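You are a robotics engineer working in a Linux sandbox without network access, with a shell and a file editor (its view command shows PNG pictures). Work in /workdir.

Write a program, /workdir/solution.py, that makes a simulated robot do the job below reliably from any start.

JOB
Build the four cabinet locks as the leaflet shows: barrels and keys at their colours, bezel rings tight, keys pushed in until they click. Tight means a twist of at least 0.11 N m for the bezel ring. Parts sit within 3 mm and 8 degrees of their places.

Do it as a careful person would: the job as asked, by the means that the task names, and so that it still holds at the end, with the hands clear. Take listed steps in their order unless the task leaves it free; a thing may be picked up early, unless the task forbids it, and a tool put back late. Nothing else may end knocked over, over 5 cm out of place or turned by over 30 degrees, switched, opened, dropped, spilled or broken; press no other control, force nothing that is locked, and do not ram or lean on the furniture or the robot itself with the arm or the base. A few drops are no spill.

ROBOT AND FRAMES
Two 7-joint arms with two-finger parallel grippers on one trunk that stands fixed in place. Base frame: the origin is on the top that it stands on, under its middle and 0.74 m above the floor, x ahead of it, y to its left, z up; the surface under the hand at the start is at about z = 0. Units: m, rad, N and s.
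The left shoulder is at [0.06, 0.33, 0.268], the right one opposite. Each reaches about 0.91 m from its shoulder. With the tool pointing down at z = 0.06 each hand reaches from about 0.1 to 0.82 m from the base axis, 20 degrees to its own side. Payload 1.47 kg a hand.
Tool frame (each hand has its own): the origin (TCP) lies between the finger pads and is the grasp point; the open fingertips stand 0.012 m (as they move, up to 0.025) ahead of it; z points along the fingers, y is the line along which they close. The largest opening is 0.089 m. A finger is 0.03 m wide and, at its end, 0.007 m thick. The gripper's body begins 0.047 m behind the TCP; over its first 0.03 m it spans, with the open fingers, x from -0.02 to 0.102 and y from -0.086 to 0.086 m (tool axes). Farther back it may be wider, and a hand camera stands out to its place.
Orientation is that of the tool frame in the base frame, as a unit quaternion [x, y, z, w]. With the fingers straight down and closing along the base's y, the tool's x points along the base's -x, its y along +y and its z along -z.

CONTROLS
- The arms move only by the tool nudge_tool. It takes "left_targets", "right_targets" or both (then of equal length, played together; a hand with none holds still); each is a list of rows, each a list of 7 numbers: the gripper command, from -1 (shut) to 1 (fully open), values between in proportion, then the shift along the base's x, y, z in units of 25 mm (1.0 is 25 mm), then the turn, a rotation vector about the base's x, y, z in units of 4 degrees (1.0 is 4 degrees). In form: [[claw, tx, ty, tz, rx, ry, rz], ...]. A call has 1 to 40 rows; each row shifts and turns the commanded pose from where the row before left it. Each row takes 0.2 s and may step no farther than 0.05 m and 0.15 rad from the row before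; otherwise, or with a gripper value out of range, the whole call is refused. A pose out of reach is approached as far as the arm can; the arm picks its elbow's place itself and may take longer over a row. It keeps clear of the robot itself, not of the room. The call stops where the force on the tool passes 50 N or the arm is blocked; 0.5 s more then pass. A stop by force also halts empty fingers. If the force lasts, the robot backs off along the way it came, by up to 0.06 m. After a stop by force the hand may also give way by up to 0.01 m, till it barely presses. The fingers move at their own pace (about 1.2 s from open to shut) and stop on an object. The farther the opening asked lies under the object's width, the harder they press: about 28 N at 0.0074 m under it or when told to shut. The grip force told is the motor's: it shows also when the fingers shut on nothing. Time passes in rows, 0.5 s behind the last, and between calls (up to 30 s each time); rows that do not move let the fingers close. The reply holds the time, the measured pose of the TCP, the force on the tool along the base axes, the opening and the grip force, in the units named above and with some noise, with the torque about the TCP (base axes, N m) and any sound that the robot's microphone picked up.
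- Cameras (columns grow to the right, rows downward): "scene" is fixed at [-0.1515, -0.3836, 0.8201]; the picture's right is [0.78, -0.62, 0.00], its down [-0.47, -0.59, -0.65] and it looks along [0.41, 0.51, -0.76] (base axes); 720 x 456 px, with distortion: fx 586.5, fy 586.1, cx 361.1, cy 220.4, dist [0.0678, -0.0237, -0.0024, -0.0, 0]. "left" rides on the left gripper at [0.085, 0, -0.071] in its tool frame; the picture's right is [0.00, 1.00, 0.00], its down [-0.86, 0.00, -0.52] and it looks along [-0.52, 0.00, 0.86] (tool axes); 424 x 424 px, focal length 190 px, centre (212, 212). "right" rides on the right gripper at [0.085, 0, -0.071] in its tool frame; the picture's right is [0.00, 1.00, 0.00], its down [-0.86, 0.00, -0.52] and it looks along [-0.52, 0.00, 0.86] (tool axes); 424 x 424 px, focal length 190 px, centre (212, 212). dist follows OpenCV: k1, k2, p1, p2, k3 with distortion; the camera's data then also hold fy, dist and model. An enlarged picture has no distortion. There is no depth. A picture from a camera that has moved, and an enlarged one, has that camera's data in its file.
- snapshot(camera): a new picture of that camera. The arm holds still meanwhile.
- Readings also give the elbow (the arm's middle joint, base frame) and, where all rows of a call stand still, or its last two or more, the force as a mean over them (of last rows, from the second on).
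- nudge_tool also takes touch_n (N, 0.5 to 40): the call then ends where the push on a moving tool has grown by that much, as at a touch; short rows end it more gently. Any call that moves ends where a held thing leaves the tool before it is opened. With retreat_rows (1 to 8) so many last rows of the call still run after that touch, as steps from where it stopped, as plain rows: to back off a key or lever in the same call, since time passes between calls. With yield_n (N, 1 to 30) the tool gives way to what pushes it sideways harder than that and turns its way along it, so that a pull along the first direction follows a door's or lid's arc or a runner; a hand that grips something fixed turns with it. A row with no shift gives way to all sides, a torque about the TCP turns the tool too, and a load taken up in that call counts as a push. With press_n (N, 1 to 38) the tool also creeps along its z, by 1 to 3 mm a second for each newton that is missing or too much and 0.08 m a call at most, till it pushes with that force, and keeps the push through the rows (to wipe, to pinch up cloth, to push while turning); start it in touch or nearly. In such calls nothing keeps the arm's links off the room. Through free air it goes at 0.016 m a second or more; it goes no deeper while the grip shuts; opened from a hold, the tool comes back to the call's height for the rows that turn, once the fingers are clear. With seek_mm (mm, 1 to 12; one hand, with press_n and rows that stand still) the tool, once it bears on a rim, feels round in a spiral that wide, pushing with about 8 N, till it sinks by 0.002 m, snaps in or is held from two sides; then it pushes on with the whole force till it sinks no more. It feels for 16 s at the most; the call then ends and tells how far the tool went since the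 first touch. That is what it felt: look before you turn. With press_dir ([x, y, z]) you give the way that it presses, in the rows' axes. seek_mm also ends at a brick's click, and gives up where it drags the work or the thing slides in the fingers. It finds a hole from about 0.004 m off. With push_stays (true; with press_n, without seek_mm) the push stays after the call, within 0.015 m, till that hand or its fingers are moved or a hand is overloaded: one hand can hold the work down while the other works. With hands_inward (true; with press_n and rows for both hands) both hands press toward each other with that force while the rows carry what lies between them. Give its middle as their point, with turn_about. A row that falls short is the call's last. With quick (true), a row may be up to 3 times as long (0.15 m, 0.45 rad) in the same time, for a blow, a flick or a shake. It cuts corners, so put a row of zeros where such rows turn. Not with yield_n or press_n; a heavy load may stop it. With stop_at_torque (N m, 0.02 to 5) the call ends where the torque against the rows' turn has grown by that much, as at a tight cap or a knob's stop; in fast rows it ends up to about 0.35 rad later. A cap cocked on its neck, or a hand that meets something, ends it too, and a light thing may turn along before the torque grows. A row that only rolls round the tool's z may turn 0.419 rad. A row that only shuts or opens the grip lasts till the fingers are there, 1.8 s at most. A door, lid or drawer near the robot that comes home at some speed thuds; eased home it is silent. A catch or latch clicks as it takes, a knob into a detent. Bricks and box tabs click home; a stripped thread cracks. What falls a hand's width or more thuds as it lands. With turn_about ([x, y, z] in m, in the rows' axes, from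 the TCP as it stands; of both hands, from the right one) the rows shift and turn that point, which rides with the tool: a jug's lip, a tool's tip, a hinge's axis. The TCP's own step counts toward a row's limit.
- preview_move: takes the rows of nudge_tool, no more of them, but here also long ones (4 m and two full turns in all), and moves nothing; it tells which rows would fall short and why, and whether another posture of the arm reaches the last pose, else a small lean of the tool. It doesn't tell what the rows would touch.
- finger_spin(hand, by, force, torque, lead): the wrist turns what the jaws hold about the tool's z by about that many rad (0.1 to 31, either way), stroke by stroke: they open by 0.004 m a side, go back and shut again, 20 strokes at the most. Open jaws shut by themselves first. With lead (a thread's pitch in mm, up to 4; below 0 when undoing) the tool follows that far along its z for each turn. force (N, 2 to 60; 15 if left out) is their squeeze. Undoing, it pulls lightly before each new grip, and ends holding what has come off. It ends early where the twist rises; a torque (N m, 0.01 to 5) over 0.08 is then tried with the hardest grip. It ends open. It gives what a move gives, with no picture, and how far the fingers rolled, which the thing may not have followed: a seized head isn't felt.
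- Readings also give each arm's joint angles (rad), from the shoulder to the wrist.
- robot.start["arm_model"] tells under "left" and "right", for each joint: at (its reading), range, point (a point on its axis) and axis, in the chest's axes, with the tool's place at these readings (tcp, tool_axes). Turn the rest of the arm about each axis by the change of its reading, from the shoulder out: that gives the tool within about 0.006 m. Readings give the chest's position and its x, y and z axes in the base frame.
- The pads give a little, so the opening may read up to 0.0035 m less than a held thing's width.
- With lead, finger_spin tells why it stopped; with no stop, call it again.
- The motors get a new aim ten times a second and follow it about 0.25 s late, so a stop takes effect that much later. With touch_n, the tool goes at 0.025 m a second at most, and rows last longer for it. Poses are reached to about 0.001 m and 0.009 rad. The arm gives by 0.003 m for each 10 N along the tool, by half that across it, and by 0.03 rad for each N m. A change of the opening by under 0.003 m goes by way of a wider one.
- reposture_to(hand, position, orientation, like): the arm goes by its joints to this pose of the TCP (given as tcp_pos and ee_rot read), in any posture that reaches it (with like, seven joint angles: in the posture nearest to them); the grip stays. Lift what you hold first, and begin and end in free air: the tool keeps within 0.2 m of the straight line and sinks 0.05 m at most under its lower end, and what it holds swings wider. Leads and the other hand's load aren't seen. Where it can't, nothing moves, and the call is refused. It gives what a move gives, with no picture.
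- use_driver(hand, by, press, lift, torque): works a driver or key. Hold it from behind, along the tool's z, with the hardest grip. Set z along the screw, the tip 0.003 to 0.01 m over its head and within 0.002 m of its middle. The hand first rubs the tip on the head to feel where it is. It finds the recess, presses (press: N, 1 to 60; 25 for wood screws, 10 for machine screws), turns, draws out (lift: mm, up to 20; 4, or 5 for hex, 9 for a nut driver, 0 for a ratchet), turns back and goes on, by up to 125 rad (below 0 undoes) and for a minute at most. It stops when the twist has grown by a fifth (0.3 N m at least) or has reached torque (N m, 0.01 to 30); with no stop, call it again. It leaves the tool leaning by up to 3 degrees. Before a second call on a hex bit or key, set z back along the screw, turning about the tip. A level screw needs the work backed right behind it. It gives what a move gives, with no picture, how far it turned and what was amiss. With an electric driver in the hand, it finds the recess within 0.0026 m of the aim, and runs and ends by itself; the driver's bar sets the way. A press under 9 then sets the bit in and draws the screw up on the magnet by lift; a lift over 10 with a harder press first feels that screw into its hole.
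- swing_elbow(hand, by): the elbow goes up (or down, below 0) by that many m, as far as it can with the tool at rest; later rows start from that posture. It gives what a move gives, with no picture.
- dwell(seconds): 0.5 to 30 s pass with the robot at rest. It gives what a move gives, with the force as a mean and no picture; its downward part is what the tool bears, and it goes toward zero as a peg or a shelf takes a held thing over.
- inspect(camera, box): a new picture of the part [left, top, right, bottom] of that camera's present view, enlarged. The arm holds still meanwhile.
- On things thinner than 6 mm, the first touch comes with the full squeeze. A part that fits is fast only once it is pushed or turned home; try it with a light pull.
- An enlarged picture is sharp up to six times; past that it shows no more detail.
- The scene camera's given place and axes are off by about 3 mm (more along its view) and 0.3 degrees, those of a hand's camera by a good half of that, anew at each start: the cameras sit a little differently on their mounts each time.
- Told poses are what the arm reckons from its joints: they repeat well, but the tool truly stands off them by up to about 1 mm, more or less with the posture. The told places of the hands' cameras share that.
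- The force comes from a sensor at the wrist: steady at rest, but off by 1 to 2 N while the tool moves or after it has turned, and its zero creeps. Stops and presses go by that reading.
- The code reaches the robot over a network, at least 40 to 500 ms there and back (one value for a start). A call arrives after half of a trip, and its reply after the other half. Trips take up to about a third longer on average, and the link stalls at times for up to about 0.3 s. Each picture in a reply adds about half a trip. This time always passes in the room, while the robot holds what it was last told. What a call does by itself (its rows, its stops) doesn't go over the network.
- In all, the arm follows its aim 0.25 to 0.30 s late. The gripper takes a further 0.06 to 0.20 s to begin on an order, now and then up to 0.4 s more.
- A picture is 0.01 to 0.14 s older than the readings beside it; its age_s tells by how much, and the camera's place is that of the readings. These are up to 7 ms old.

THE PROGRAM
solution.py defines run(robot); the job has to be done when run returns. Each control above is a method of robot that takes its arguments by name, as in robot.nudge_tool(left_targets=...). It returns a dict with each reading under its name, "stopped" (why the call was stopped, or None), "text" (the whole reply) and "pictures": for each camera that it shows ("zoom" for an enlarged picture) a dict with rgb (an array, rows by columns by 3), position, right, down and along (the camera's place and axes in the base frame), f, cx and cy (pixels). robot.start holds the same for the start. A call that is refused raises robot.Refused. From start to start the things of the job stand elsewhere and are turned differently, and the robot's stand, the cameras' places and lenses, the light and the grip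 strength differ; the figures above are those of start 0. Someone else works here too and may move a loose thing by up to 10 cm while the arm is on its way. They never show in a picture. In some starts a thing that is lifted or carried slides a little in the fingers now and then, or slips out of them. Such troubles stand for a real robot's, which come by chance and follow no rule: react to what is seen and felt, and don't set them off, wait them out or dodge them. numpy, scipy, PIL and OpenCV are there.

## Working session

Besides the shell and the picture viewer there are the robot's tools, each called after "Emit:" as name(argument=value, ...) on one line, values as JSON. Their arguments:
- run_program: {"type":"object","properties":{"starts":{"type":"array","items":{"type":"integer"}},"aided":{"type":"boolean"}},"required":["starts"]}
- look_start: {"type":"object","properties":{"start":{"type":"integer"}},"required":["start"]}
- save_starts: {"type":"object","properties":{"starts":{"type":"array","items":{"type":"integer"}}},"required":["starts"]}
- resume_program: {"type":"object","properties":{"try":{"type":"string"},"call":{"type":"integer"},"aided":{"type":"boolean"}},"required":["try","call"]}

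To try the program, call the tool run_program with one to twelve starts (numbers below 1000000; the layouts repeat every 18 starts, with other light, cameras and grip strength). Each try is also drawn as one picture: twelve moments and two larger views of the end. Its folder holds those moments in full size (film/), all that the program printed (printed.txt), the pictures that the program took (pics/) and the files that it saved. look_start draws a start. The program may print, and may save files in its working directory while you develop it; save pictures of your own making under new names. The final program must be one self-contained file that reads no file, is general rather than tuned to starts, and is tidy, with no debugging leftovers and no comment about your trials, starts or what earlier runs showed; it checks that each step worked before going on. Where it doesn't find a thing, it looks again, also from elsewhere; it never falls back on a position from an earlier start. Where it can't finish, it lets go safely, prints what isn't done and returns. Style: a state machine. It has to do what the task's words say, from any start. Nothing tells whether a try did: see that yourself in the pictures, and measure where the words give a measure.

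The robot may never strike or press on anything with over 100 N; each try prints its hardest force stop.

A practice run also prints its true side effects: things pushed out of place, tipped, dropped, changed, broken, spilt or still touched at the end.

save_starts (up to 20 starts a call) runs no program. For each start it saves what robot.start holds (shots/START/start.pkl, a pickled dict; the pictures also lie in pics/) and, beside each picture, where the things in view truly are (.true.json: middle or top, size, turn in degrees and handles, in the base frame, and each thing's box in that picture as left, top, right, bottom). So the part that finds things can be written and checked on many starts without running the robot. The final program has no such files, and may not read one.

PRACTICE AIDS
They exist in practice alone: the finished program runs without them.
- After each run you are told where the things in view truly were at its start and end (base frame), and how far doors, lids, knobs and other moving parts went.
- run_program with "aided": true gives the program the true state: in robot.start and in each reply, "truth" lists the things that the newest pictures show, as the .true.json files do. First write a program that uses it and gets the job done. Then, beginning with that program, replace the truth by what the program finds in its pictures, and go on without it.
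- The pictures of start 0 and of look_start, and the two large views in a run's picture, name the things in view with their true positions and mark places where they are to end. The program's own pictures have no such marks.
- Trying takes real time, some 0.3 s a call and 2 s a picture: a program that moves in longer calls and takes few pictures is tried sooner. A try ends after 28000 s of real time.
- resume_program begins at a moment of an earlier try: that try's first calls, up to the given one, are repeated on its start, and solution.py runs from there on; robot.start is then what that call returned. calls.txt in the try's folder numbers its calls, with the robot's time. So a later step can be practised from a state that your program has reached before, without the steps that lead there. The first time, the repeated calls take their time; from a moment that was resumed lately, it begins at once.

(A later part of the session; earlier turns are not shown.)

View /workdir/pics/m0.png

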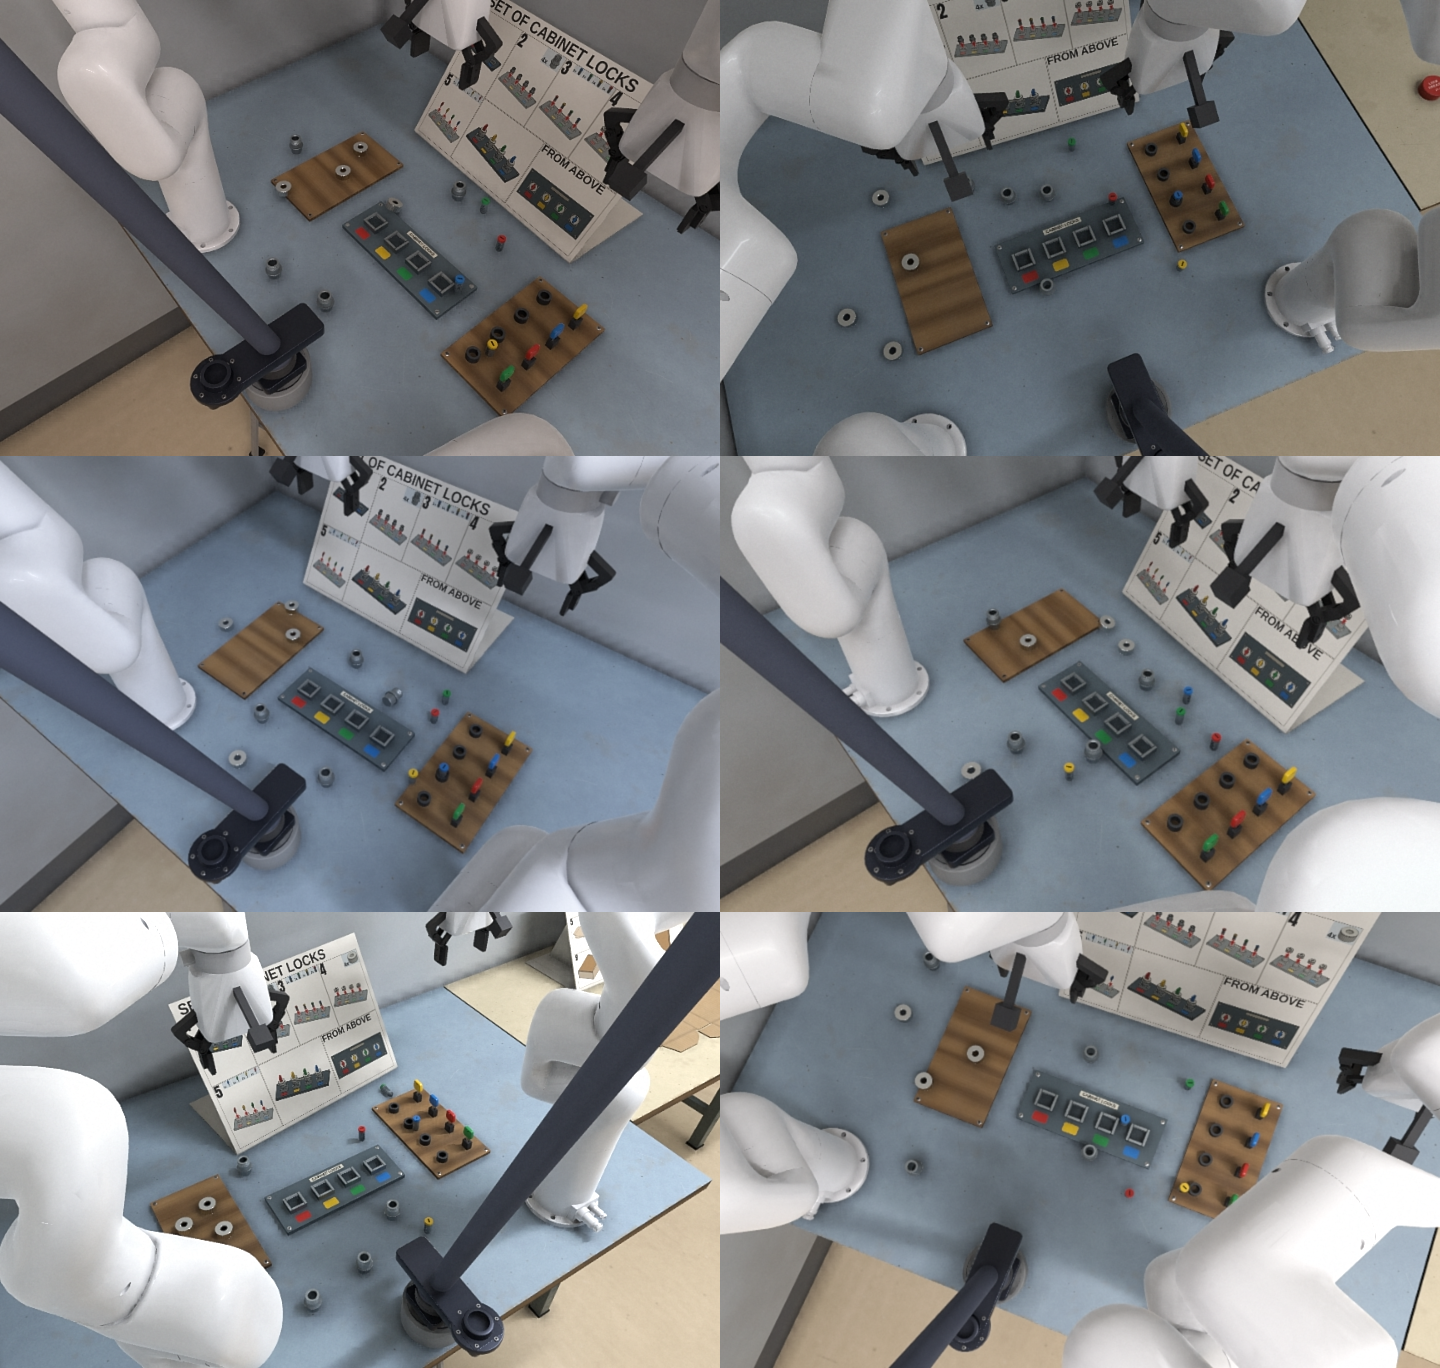

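View /workdir/pics/m1.png

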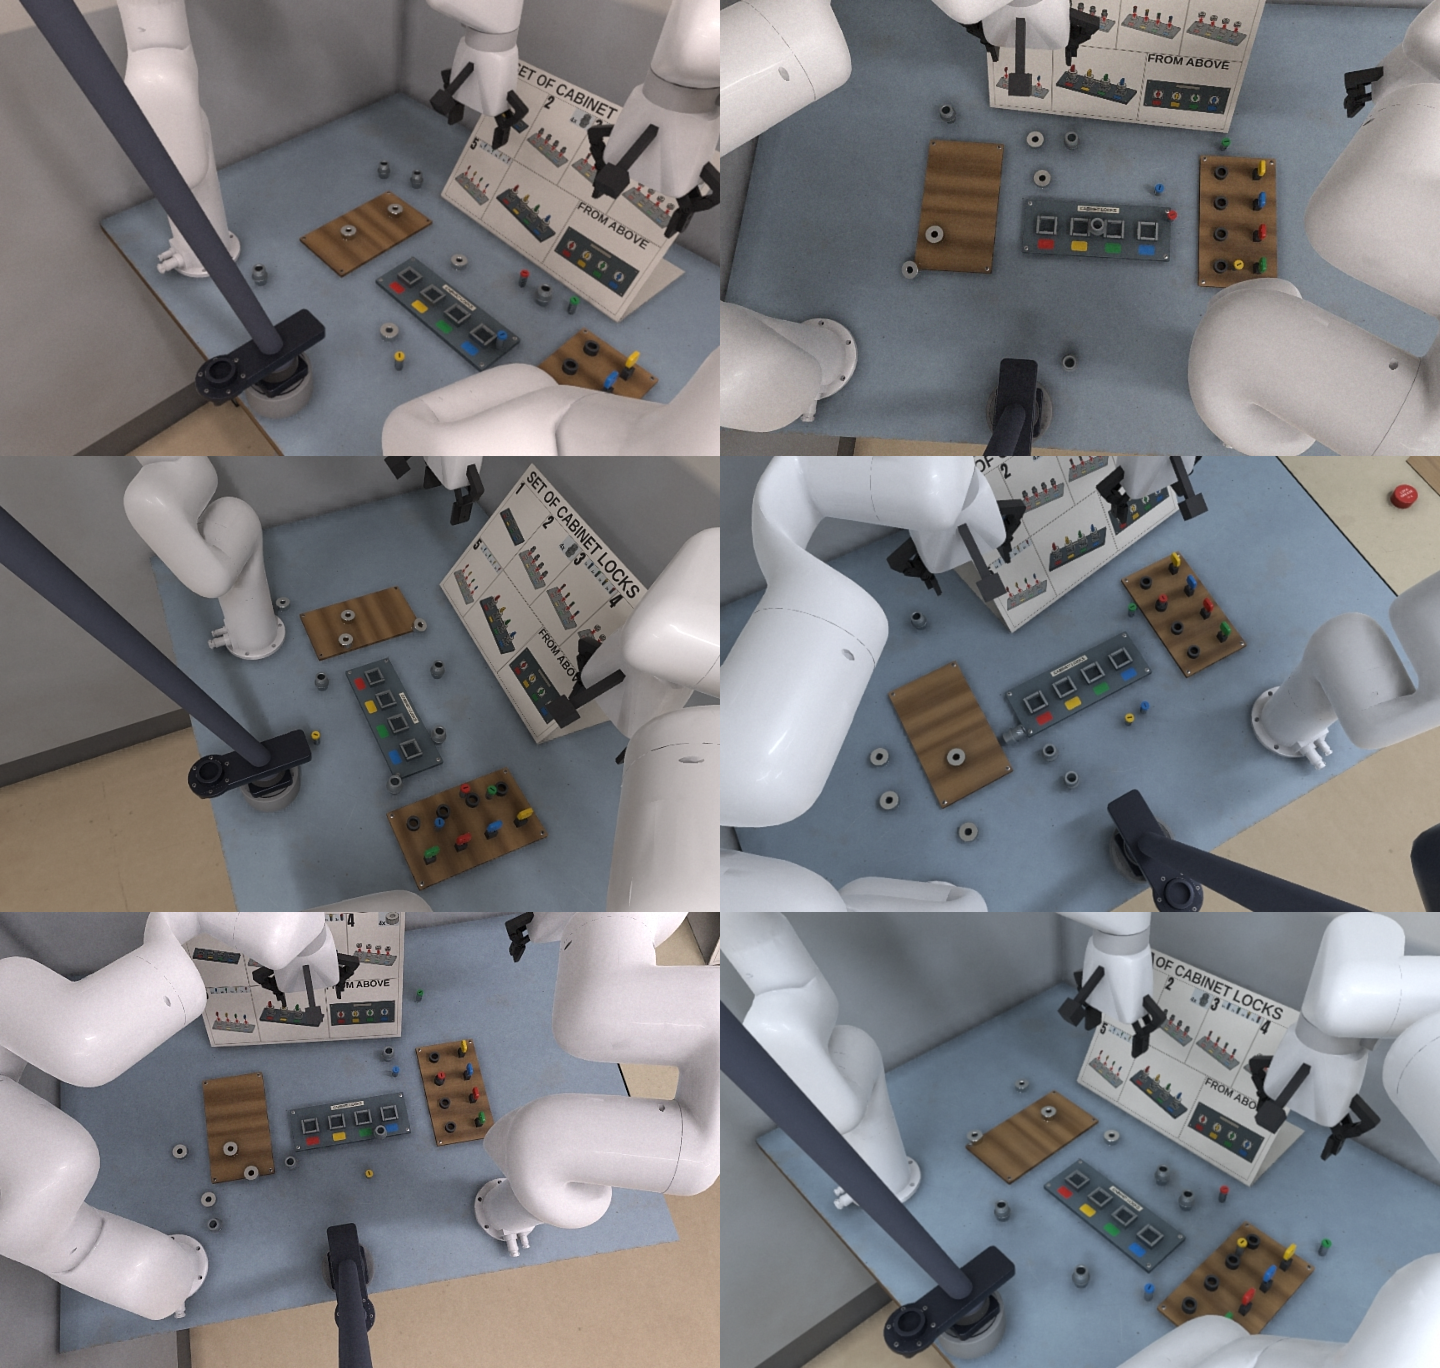

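View /workdir/pics/m2.png

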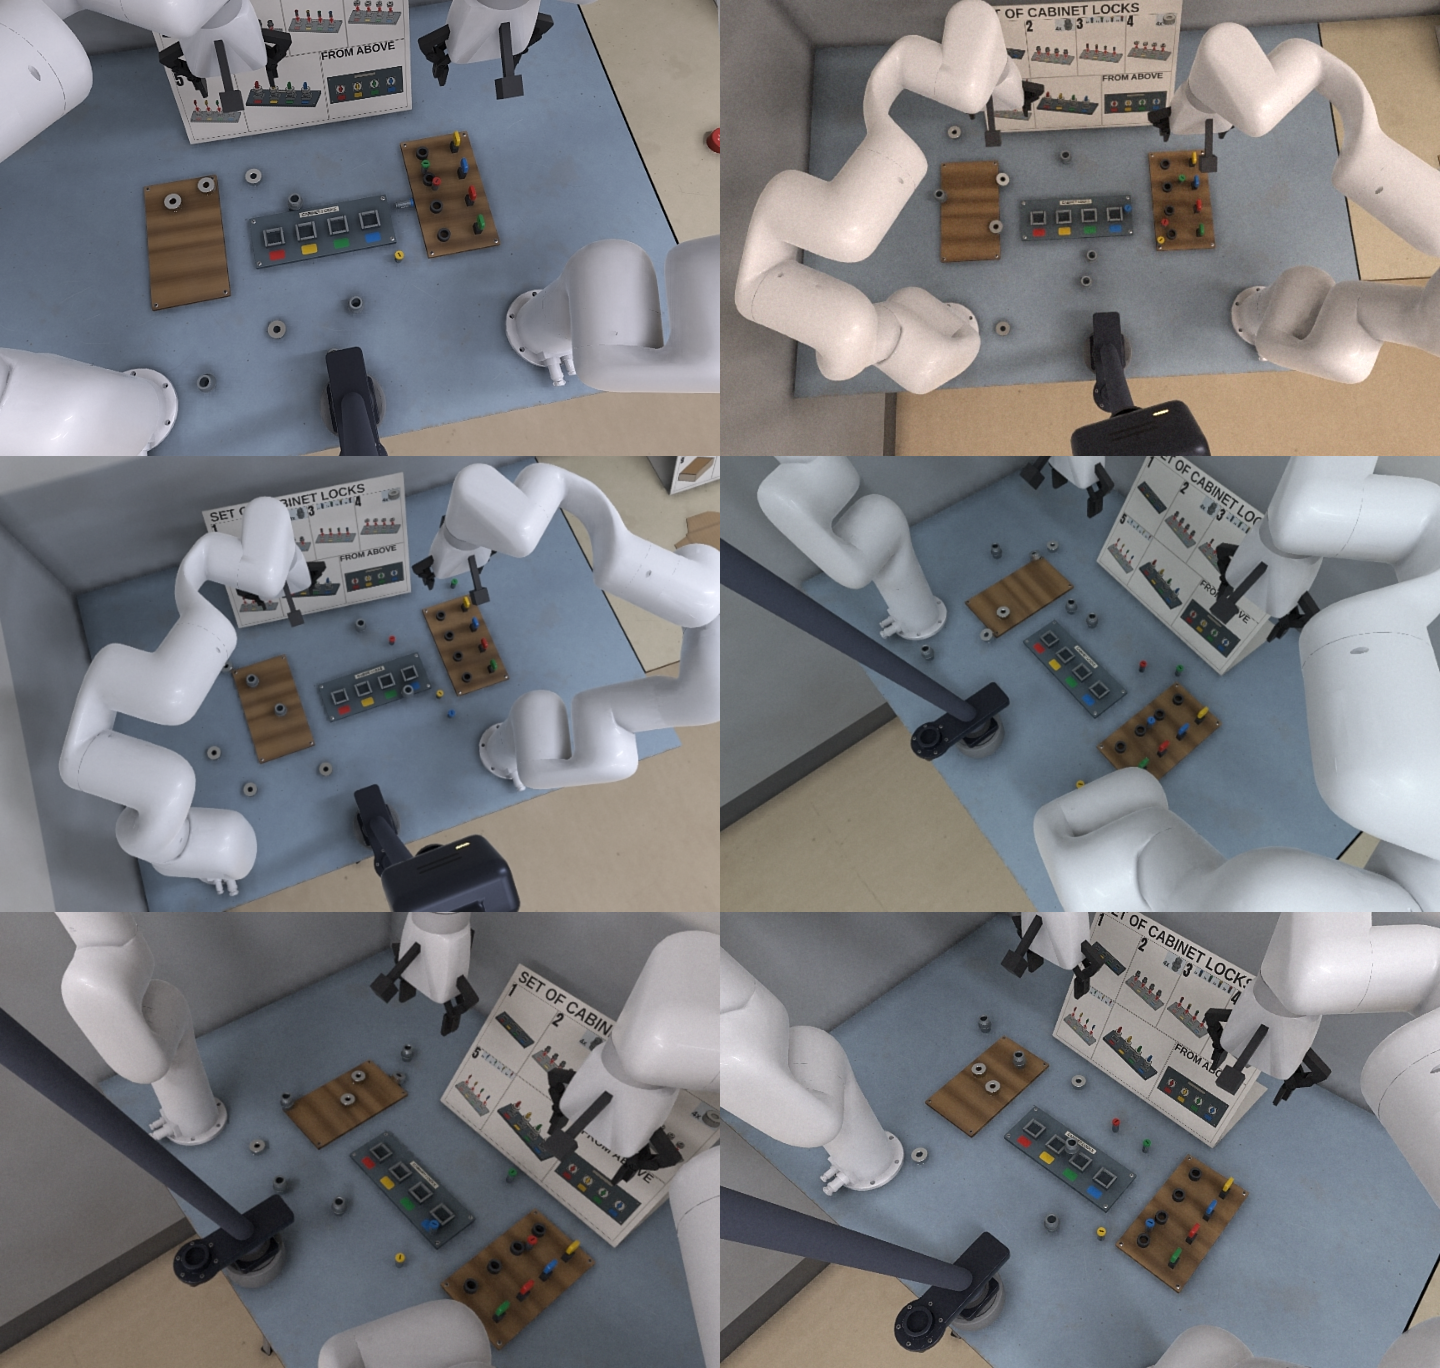

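```bash
cd /workdir; cat > solution.py <<'E'
import numpy as np
def run(robot):
    print([a for a in dir(robot) if not a.startswith('_')])
    r=robot.nudge_tool(left_targets=[[1,0,1.5,0,0,0,0]]*8, right_targets=[[1,0,-1.5,0,0,0,0]]*7)
    print(r['text']); print(r.keys(), r['pictures'].keys())
    for box in ([410,0,690,270],[470,10,570,110],[520,40,620,140],[570,80,670,180],[415,60,515,160],[450,100,550,200],[510,140,620,250],[340,190,420,270],[400,240,480,320],[440,170,520,260],[440,310,540,410],[310,130,410,220],[305,280,345,320]):
        r=robot.inspect(camera='scene',box=box)
        print(r['text'][-300:]); print({k:(v.shape if k=='rgb' else v) for k,v in r['pictures']['zoom'].items()})
E
```

```text
(no output)
```

Emit:
run_program(starts=[0], aided=true)

```text
start 0: the program crashed; ended at 0 s after 1 calls; force stops 0; side effects: none; picture: runs/002_start0/film.png
truly, at the start (base frame, m): lock housing middle [0.098, 0.161, 0.018], turned 153.0 degrees; red barrel middle [0.432, -0.04, 0.017], turned 6.0 degrees; lock housing middle [0.128, 0.055, 0.018], turned -35.0 degrees; yellow barrel middle [0.267, -0.17, 0.025], turned -22.0 degrees; lock housing middle [0.302, 0.39, 0.018], turned 40.0 degrees; green barrel middle [0.475, 0.038, 0.017], turned -180.0 degrees; lock housing middle [0.466, 0.094, 0.018], turned 85.0 degrees; blue barrel middle [0.311, -0.059, 0.027], turned 39.0 degrees; bezel ring middle [0.216, 0.306, 0.015], turned -115.0 degrees; red key middle [0.299, -0.216, 0.033], turned -90.0 degrees; bezel ring middle [0.329, 0.27, 0.015], turned 171.0 degrees; yellow key middle [0.407, -0.216, 0.033], turned -90.0 degrees; bezel ring middle [0.352, 0.147, 0.012], turned -161.0 degrees; green key middle [0.245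, -0.216, 0.033], turned -90.0 degrees; bezel ring middle [0.396, 0.301, 0.015], turned 33.0 degrees; blue key middle [0.353, -0.216, 0.033], turned -90.0 degrees
truly, at the end (base frame, m): lock housing middle [0.098, 0.161, 0.018], turned 153.0 degrees; red barrel middle [0.432, -0.04, 0.017], turned 6.0 degrees; lock housing middle [0.128, 0.055, 0.018], turned -35.0 degrees; yellow barrel middle [0.267, -0.17, 0.025], turned -22.0 degrees; lock housing middle [0.302, 0.39, 0.018], turned 40.0 degrees; green barrel middle [0.475, 0.038, 0.017], turned -180.0 degrees; lock housing middle [0.466, 0.094, 0.018], turned 85.0 degrees; blue barrel middle [0.311, -0.059, 0.027], turned 39.0 degrees; bezel ring middle [0.216, 0.306, 0.015], turned -115.0 degrees; red key middle [0.299, -0.216, 0.033], turned -90.0 degrees; bezel ring middle [0.329, 0.27, 0.015], turned 171.0 degrees; yellow key middle [0.407, -0.216, 0.033], turned -90.0 degrees; bezel ring middle [0.352, 0.147, 0.012], turned -161.0 degrees; green key middle [0.245, -0.216, 0.033], turned -90.0 degrees; bezel ring middle [0.396, 0.301, 0.015], turned 33.0 degrees; blue key middle [0.353, -0.216, 0.033], turned -90.0 degrees
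['Refused', 'start']
Traceback (most recent call last):
  File "solution.py", line 4, in run
    r=robot.nudge_tool(left_targets=[[1,0,1.5,0,0,0,0]]*8, right_targets=[[1,0,-1.5,0,0,0,0]]*7)
Refused: give rows for one hand, or as many for the one as for the other
```

```bash
cd /workdir; sed -i 's/\]\]\*7/]]*8/' solution.py
```

```text
(no output)
```

Emit:
run_program(starts=[0], aided=true)

```text
start 0: the program ran to its end; ended at 6 s after 14 calls; force stops 0; side effects: none; picture: runs/003_start0/film.png
truly, at the start (base frame, m): lock housing middle [0.098, 0.161, 0.018], turned 153.0 degrees; red barrel middle [0.432, -0.04, 0.017], turned 6.0 degrees; lock housing middle [0.128, 0.055, 0.018], turned -35.0 degrees; yellow barrel middle [0.267, -0.17, 0.025], turned -22.0 degrees; lock housing middle [0.302, 0.39, 0.018], turned 40.0 degrees; green barrel middle [0.475, 0.038, 0.017], turned -180.0 degrees; lock housing middle [0.466, 0.094, 0.018], turned 85.0 degrees; blue barrel middle [0.311, -0.059, 0.027], turned 39.0 degrees; bezel ring middle [0.216, 0.306, 0.015], turned -115.0 degrees; red key middle [0.299, -0.216, 0.033], turned -90.0 degrees; bezel ring middle [0.329, 0.27, 0.015], turned 171.0 degrees; yellow key middle [0.407, -0.216, 0.033], turned -90.0 degrees; bezel ring middle [0.352, 0.147, 0.012], turned -161.0 degrees; green key middle [0.245, -0.216, 0.033], turned -90.0 degrees; bezel ring middle [0.396, 0.301, 0.015], turned 33.0 degrees; blue key middle [0.353, -0.216, 0.033], turned -90.0 degrees
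truly, at the end (base frame, m): lock housing middle [0.098, 0.161, 0.018], turned 153.0 degrees; red barrel middle [0.432, -0.04, 0.017], turned 6.0 degrees; lock housing middle [0.128, 0.055, 0.018], turned -35.0 degrees; yellow barrel middle [0.267, -0.17, 0.025], turned -22.0 degrees; lock housing middle [0.302, 0.39, 0.018], turned 40.0 degrees; green barrel middle [0.475, 0.038, 0.017], turned -180.0 degrees; lock housing middle [0.466, 0.094, 0.018], turned 85.0 degrees; blue barrel middle [0.311, -0.059, 0.027], turned 39.0 degrees; bezel ring middle [0.216, 0.306, 0.015], turned -115.0 degrees; red key middle [0.299, -0.216, 0.033], turned -90.0 degrees; bezel ring middle [0.329, 0.27, 0.015], turned 171.0 degrees; yellow key middle [0.407, -0.216, 0.033], turned -90.0 degrees; bezel ring middle [0.352, 0.147, 0.012], turned -161.0 degrees; green key middle [0.245, -0.216, 0.033], turned -90.0 degrees; bezel ring middle [0.396, 0.301, 0.015], turned 33.0 degrees; blue key middle [0.353, -0.216, 0.033], turned -90.0 degrees
31.8, 'age_s': 0.041, 'rgb': (456, 720, 3)}
4.58 times; it has an f, cx and cy of its own
{'position': array([-0.1515, -0.3836,  0.8201]), 'right': array([ 0.7825, -0.6227,  0.    ]), 'down': array([-0.4726, -0.5938, -0.6511]), 'along': array([ 0.4055,  0.5095, -0.7589]), 'f': 2688.2, 'cx': -272.7, 'cy': 548.7, 'age_s': 0.048, 'rgb': (456, 720, 3)}
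4.17 times; it has an f, cx and cy of its own
{'position': array([-0.1515, -0.3836,  0.8201]), 'right': array([ 0.7825, -0.6227,  0.    ]), 'down': array([-0.4726, -0.5938, -0.6511]), 'along': array([ 0.4055,  0.5095, -0.7589]), 'f': 2445.8, 'cx': -482.1, 'cy': 332.9, 'age_s': 0.021, 'rgb': (456, 720, 3)}
5.70 times; it has an f, cx and cy of its own
{'position': array([-0.1515, -0.3836,  0.8201]), 'right': array([ 0.7825, -0.6227,  0.    ]), 'down': array([-0.4726, -0.5938, -0.6511]), 'along': array([ 0.4055,  0.5095, -0.7589]), 'f': 3342.2, 'cx': 252.1, 'cy': 173.3, 'age_s': 0.028, 'rgb': (456, 720, 3)}
5.71 times; it has an f, cx and cy of its own
{'position': array([-0.1515, -0.3836,  0.8201]), 'right': array([ 0.7825, -0.6227,  0.    ]), 'down': array([-0.4726, -0.5938, -0.6511]), 'along': array([ 0.4055,  0.5095, -0.7589]), 'f': 3349.1, 'cx': -89.5, 'cy': -112.3, 'age_s': 0.045, 'rgb': (456, 720, 3)}
5.07 times; it has an f, cx and cy of its own
{'position': array([-0.1515, -0.3836,  0.8201]), 'right': array([ 0.7825, -0.6227,  0.    ]), 'down': array([-0.4726, -0.5938, -0.6511]), 'along': array([ 0.4055,  0.5095, -0.7589]), 'f': 2975.6, 'cx': -240.8, 'cy': 255.3, 'age_s': 0.019, 'rgb': (456, 720, 3)}
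4.59 times; it has an f, cx and cy of its own
{'position': array([-0.1515, -0.3836,  0.8201]), 'right': array([ 0.7825, -0.6227,  0.    ]), 'down': array([-0.4726, -0.5938, -0.6511]), 'along': array([ 0.4055,  0.5095, -0.7589]), 'f': 2690.4, 'cx': -227.6, 'cy': -409.4, 'age_s': 0.035, 'rgb': (456, 720, 3)}
5.08 times; it has an f, cx and cy of its own
{'position': array([-0.1515, -0.3836,  0.8201]), 'right': array([ 0.7825, -0.6227,  0.    ]), 'down': array([-0.4726, -0.5938, -0.6511]), 'along': array([ 0.4055,  0.5095, -0.7589]), 'f': 2981.1, 'cx': 365.6, 'cy': 458.4, 'age_s': 0.019, 'rgb': (456, 720, 3)}
11.42 times; it has an f, cx and cy of its own
{'position': array([-0.1515, -0.3836,  0.8201]), 'right': array([ 0.7825, -0.6227,  0.    ]), 'down': array([-0.4726, -0.5938, -0.6511]), 'along': array([ 0.4055,  0.5095, -0.7589]), 'f': 6698.3, 'cx': 771.8, 'cy': -681.0, 'age_s': 0.036, 'rgb': (456, 720, 3)}
```

```bash
cd /workdir; ls runs/003_start0 runs/003_start0/*/; head -40 runs/003_start0/printed.txt; cat runs/003_start0/calls.txt
cat > mont.py <<'E'
import sys,cv2,numpy as np
def mont(files,out,cols=3,scale=1.0,label=True):
    ims=[cv2.imread(f) if isinstance(f,str) else f for f in files]
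    h=max(i.shape[0] for i in ims); w=max(i.shape[1] for i in ims)
    rows=(len(ims)+cols-1)//cols
    M=np.zeros((rows*h,cols*w,3),np.uint8)
    for k,i in enumerate(ims):
        M[(k//cols)*h:(k//cols)*h+i.shape[0],(k%cols)*w:(k%cols)*w+i.shape[1]]=i
        if label and isinstance(files[k],str): cv2.putText(M,files[k].split('/')[-1][:-4],((k%cols)*w+3,(k//cols)*h+14),0,0.5,(0,255,255),1)
    if scale!=1: M=cv2.resize(M,None,fx=scale,fy=scale,interpolation=cv2.INTER_AREA if scale<1 else cv2.INTER_CUBIC)
    cv2.imwrite(out,M)
if __name__=='__main__':
    mont(sys.argv[4:],sys.argv[1],int(sys.argv[2]),float(sys.argv[3]))
E
f=(runs/003_start0/pics/*zoom*.png); python3 mont.py pics/a.png 2 1 ${f[@]:1:6};  python3 mont.py pics/b.png 2 1 ${f[@]:7:6}
```

```text
runs/003_start0:
calls.txt
film
film.png
pics
printed.txt
solution.py

runs/003_start0/film/:
00_0s.png
01_0s.png
02_0s.png
03_5s.png
04_5s.png
05_5s.png
06_5s.png
07_5s.png
08_5s.png
09_6s.png
10_6s.png
11_6s.png

runs/003_start0/pics/:
000_left.json
000_left.png
000_right.json
000_right.png
000_scene.json
000_scene.png
002_zoom.json
002_zoom.png
003_zoom.json
003_zoom.png
004_zoom.json
004_zoom.png
005_zoom.json
005_zoom.png
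006_zoom.json
006_zoom.png
007_zoom.json
007_zoom.png
008_zoom.json
008_zoom.png
009_zoom.json
009_zoom.png
010_zoom.json
010_zoom.png
011_zoom.json
011_zoom.png
012_zoom.json
012_zoom.png
013_zoom.json
013_zoom.png
015_zoom.json
015_zoom.png
['Refused', 'start']
time_s: 2.4
left_tcp_pos: [0.3797, 0.3945, 0.3353]
left_ee_rot: [0.0, 1.0, -0.001, 0.001]
left_contact_force: [-0.2, 0.0, 0.1]
left_torque: [0.0, -0.02, 0.0]
left_grip_width: 0.0887
left_grip_force: 0.1
left_joint angles: [0.621, -0.66, -0.579, 2.201, -0.34, 1.518, -2.979]
left_elbow: [-0.0408, 0.4381, 0.5268]
right_tcp_pos: [0.4043, -0.5242, 0.3135]
right_ee_rot: [-0.002, 1.0, 0.001, 0.001]
right_contact_force: [-0.1, 0.0, -0.1]
right_torque: [0.0, -0.01, 0.0]
right_grip_width: 0.0887
right_grip_force: 0.0
right_joint angles: [1.07, -0.949, -1.021, 2.021, -0.773, 1.7, -2.96]
right_elbow: [-0.0081, -0.5459, 0.461]
left joints allow a turn about the tool's z of: [1.047, -6.283]
right joints allow a turn about the tool's z of: [6.283, -0.349]
chest position: [0.0001, -0.0001, 0.268]
chest axes: [[1.0, 0.0, 0.0], [0.0, 1.0, 0.0], [0.0, 0.0, 1.0]]
dict_keys(['stopped', 'text', 'time_s', 'left_tcp_pos', 'left_ee_rot', 'left_contact_force', 'left_torque', 'left_grip_width', 'left_grip_force', 'left_joint angles', 'left_elbow', 'right_tcp_pos', 'right_ee_rot', 'right_contact_force', 'right_torque', 'right_grip_width', 'right_grip_force', 'right_joint angles', 'right_elbow', "left joints allow a turn about the tool's z of", "right joints allow a turn about the tool's z of", 'chest position', 'chest axes', 'truth', 'pictures']) dict_keys([])
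1.71 times; it has an f, cx and cy of its own
{'position': array([-0.1515, -0.3836,  0.8201]), 'right': array([ 0.7825, -0.6227,  0.    ]), 'down': array([-0.4726, -0.5938, -0.6511]), 'along': array([ 0.4055,  0.5095, -0.7589]), 'f': 1000.8, 'cx': 86.0, 'cy': 371.7, 'age_s': 0.026, 'rgb': (456, 720, 3)}
4.62 times; it has an f, cx and cy of its own
{'position': array([-0.1515, -0.3836,  0.8201]), 'right': array([ 0.7825, -0.6227,  0.    ]), 'down': array([-0.4726, -0.5938, -0.6511]), 'along': array([ 0.4055,  0.5095, -0.7589]), 'f': 2708.5, 'cx': -365.7, 'cy': 959.8, 'age_s': 0.043, 'rgb': (456, 720, 3)}
4.61 times; it has an f, cx and cy of its own
{'position': array([-0.1515, -0.3836,  0.8201]), 'right': array([ 0.7825, -0.6227,  0.    ]), 'down': array([-0.4726, -0.5938, -0.6511]), 'along': array([ 0.4055,  0.5095, -0.7589]), 'f': 2701.7, 'cx': -590.0, 'cy': 820.7, 'age_s': 0.027, 'rgb': (456, 720, 3)}
4.61 times; it has an f, cx and cy of its own
{'position': array([-0.1515, -0.3836,  0.8201]), 'right': array([ 0.7825, -0.6227,  0.    ]), 'down': array([-0.4726, -0.5938, -0.6511]), 'along': array([ 0.4055,  0.5095, -0.7589]), 'f': 2701.7, 'cx': -814.8, 'cy': 637.8, 'age_s': 0.024, 'rgb': (456, 720, 3)}
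4.59 times; it has an f, cx and cy of its own
{'position': array([-0.1515, -0.3836,  0.8201]), 'right': array([ 0.7825, -0.6227,  0.    ]), 'down': array([-0.4726, -0.5938, -0.6511]), 'along': array([ 0.4055,  0.5095, -0.7589]), 'f': 2694.9, 'cx': -114.8, 'cy': 731.8, 'age_s': 0.041, 'rgb': (456, 720, 3)}
4.58 times; it has an f, cx and cy of its own
{'position': array([-0.1515, -0.3836,  0.8201]), 'right': array([ 0.7825, -0.6227,  0.    ]), 'down': array([-0.4726, -0.5938, -0.6511]), 'along': array([ 0.4055,  0.5095, -0.7589]), 'f': 2688.2, 'cx': -272.7, 'cy': 548.7, 'age_s': 0.048, 'rgb': (456, 720, 3)}
4.17 times; it has an f, cx and cy of its own
{'position': array([-0.1515, -0.3836,  0.8201]), 'right': array([ 0.7825, -0.6227,  0.    ]), 'down': array([-0.4726, -0.5938, -0.6511]), 'along': array([ 0.4055,  0.5095, -0.7589]), 'f': 2445.8, 'cx': -482.1, 'cy': 332.9, 'age_s': 0.021, 'rgb': (456, 720, 3)}
5.70 times; it has an f, cx and cy of its own
{'position': array([-0.1515, -0.3836,  0.8201]), 'right': array([ 0.7825, -0.6227,  0.    ]), 'down': array([-0.4726, -0.5938, -0.6511]), 'along': array([ 0.4055,  0.5095, -0.7589]), 'f': 3342.2, 'cx': 252.1, 'cy': 173.3, 'age_s': 0.028, 'rgb': (456, 720, 3)}
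5.71 times; it has an f, cx and cy of its own
1 2.4 s nudge_tool
2 2.6 s inspect
3 2.8 s inspect
4 3.1 s inspect
5 3.3 s inspect
6 3.5 s inspect
7 3.8 s inspect
8 4.0 s inspect
9 4.3 s inspect
10 4.5 s inspect
11 4.8 s inspect
12 5.0 s inspect
13 5.2 s inspect
14 5.5 s inspect
```

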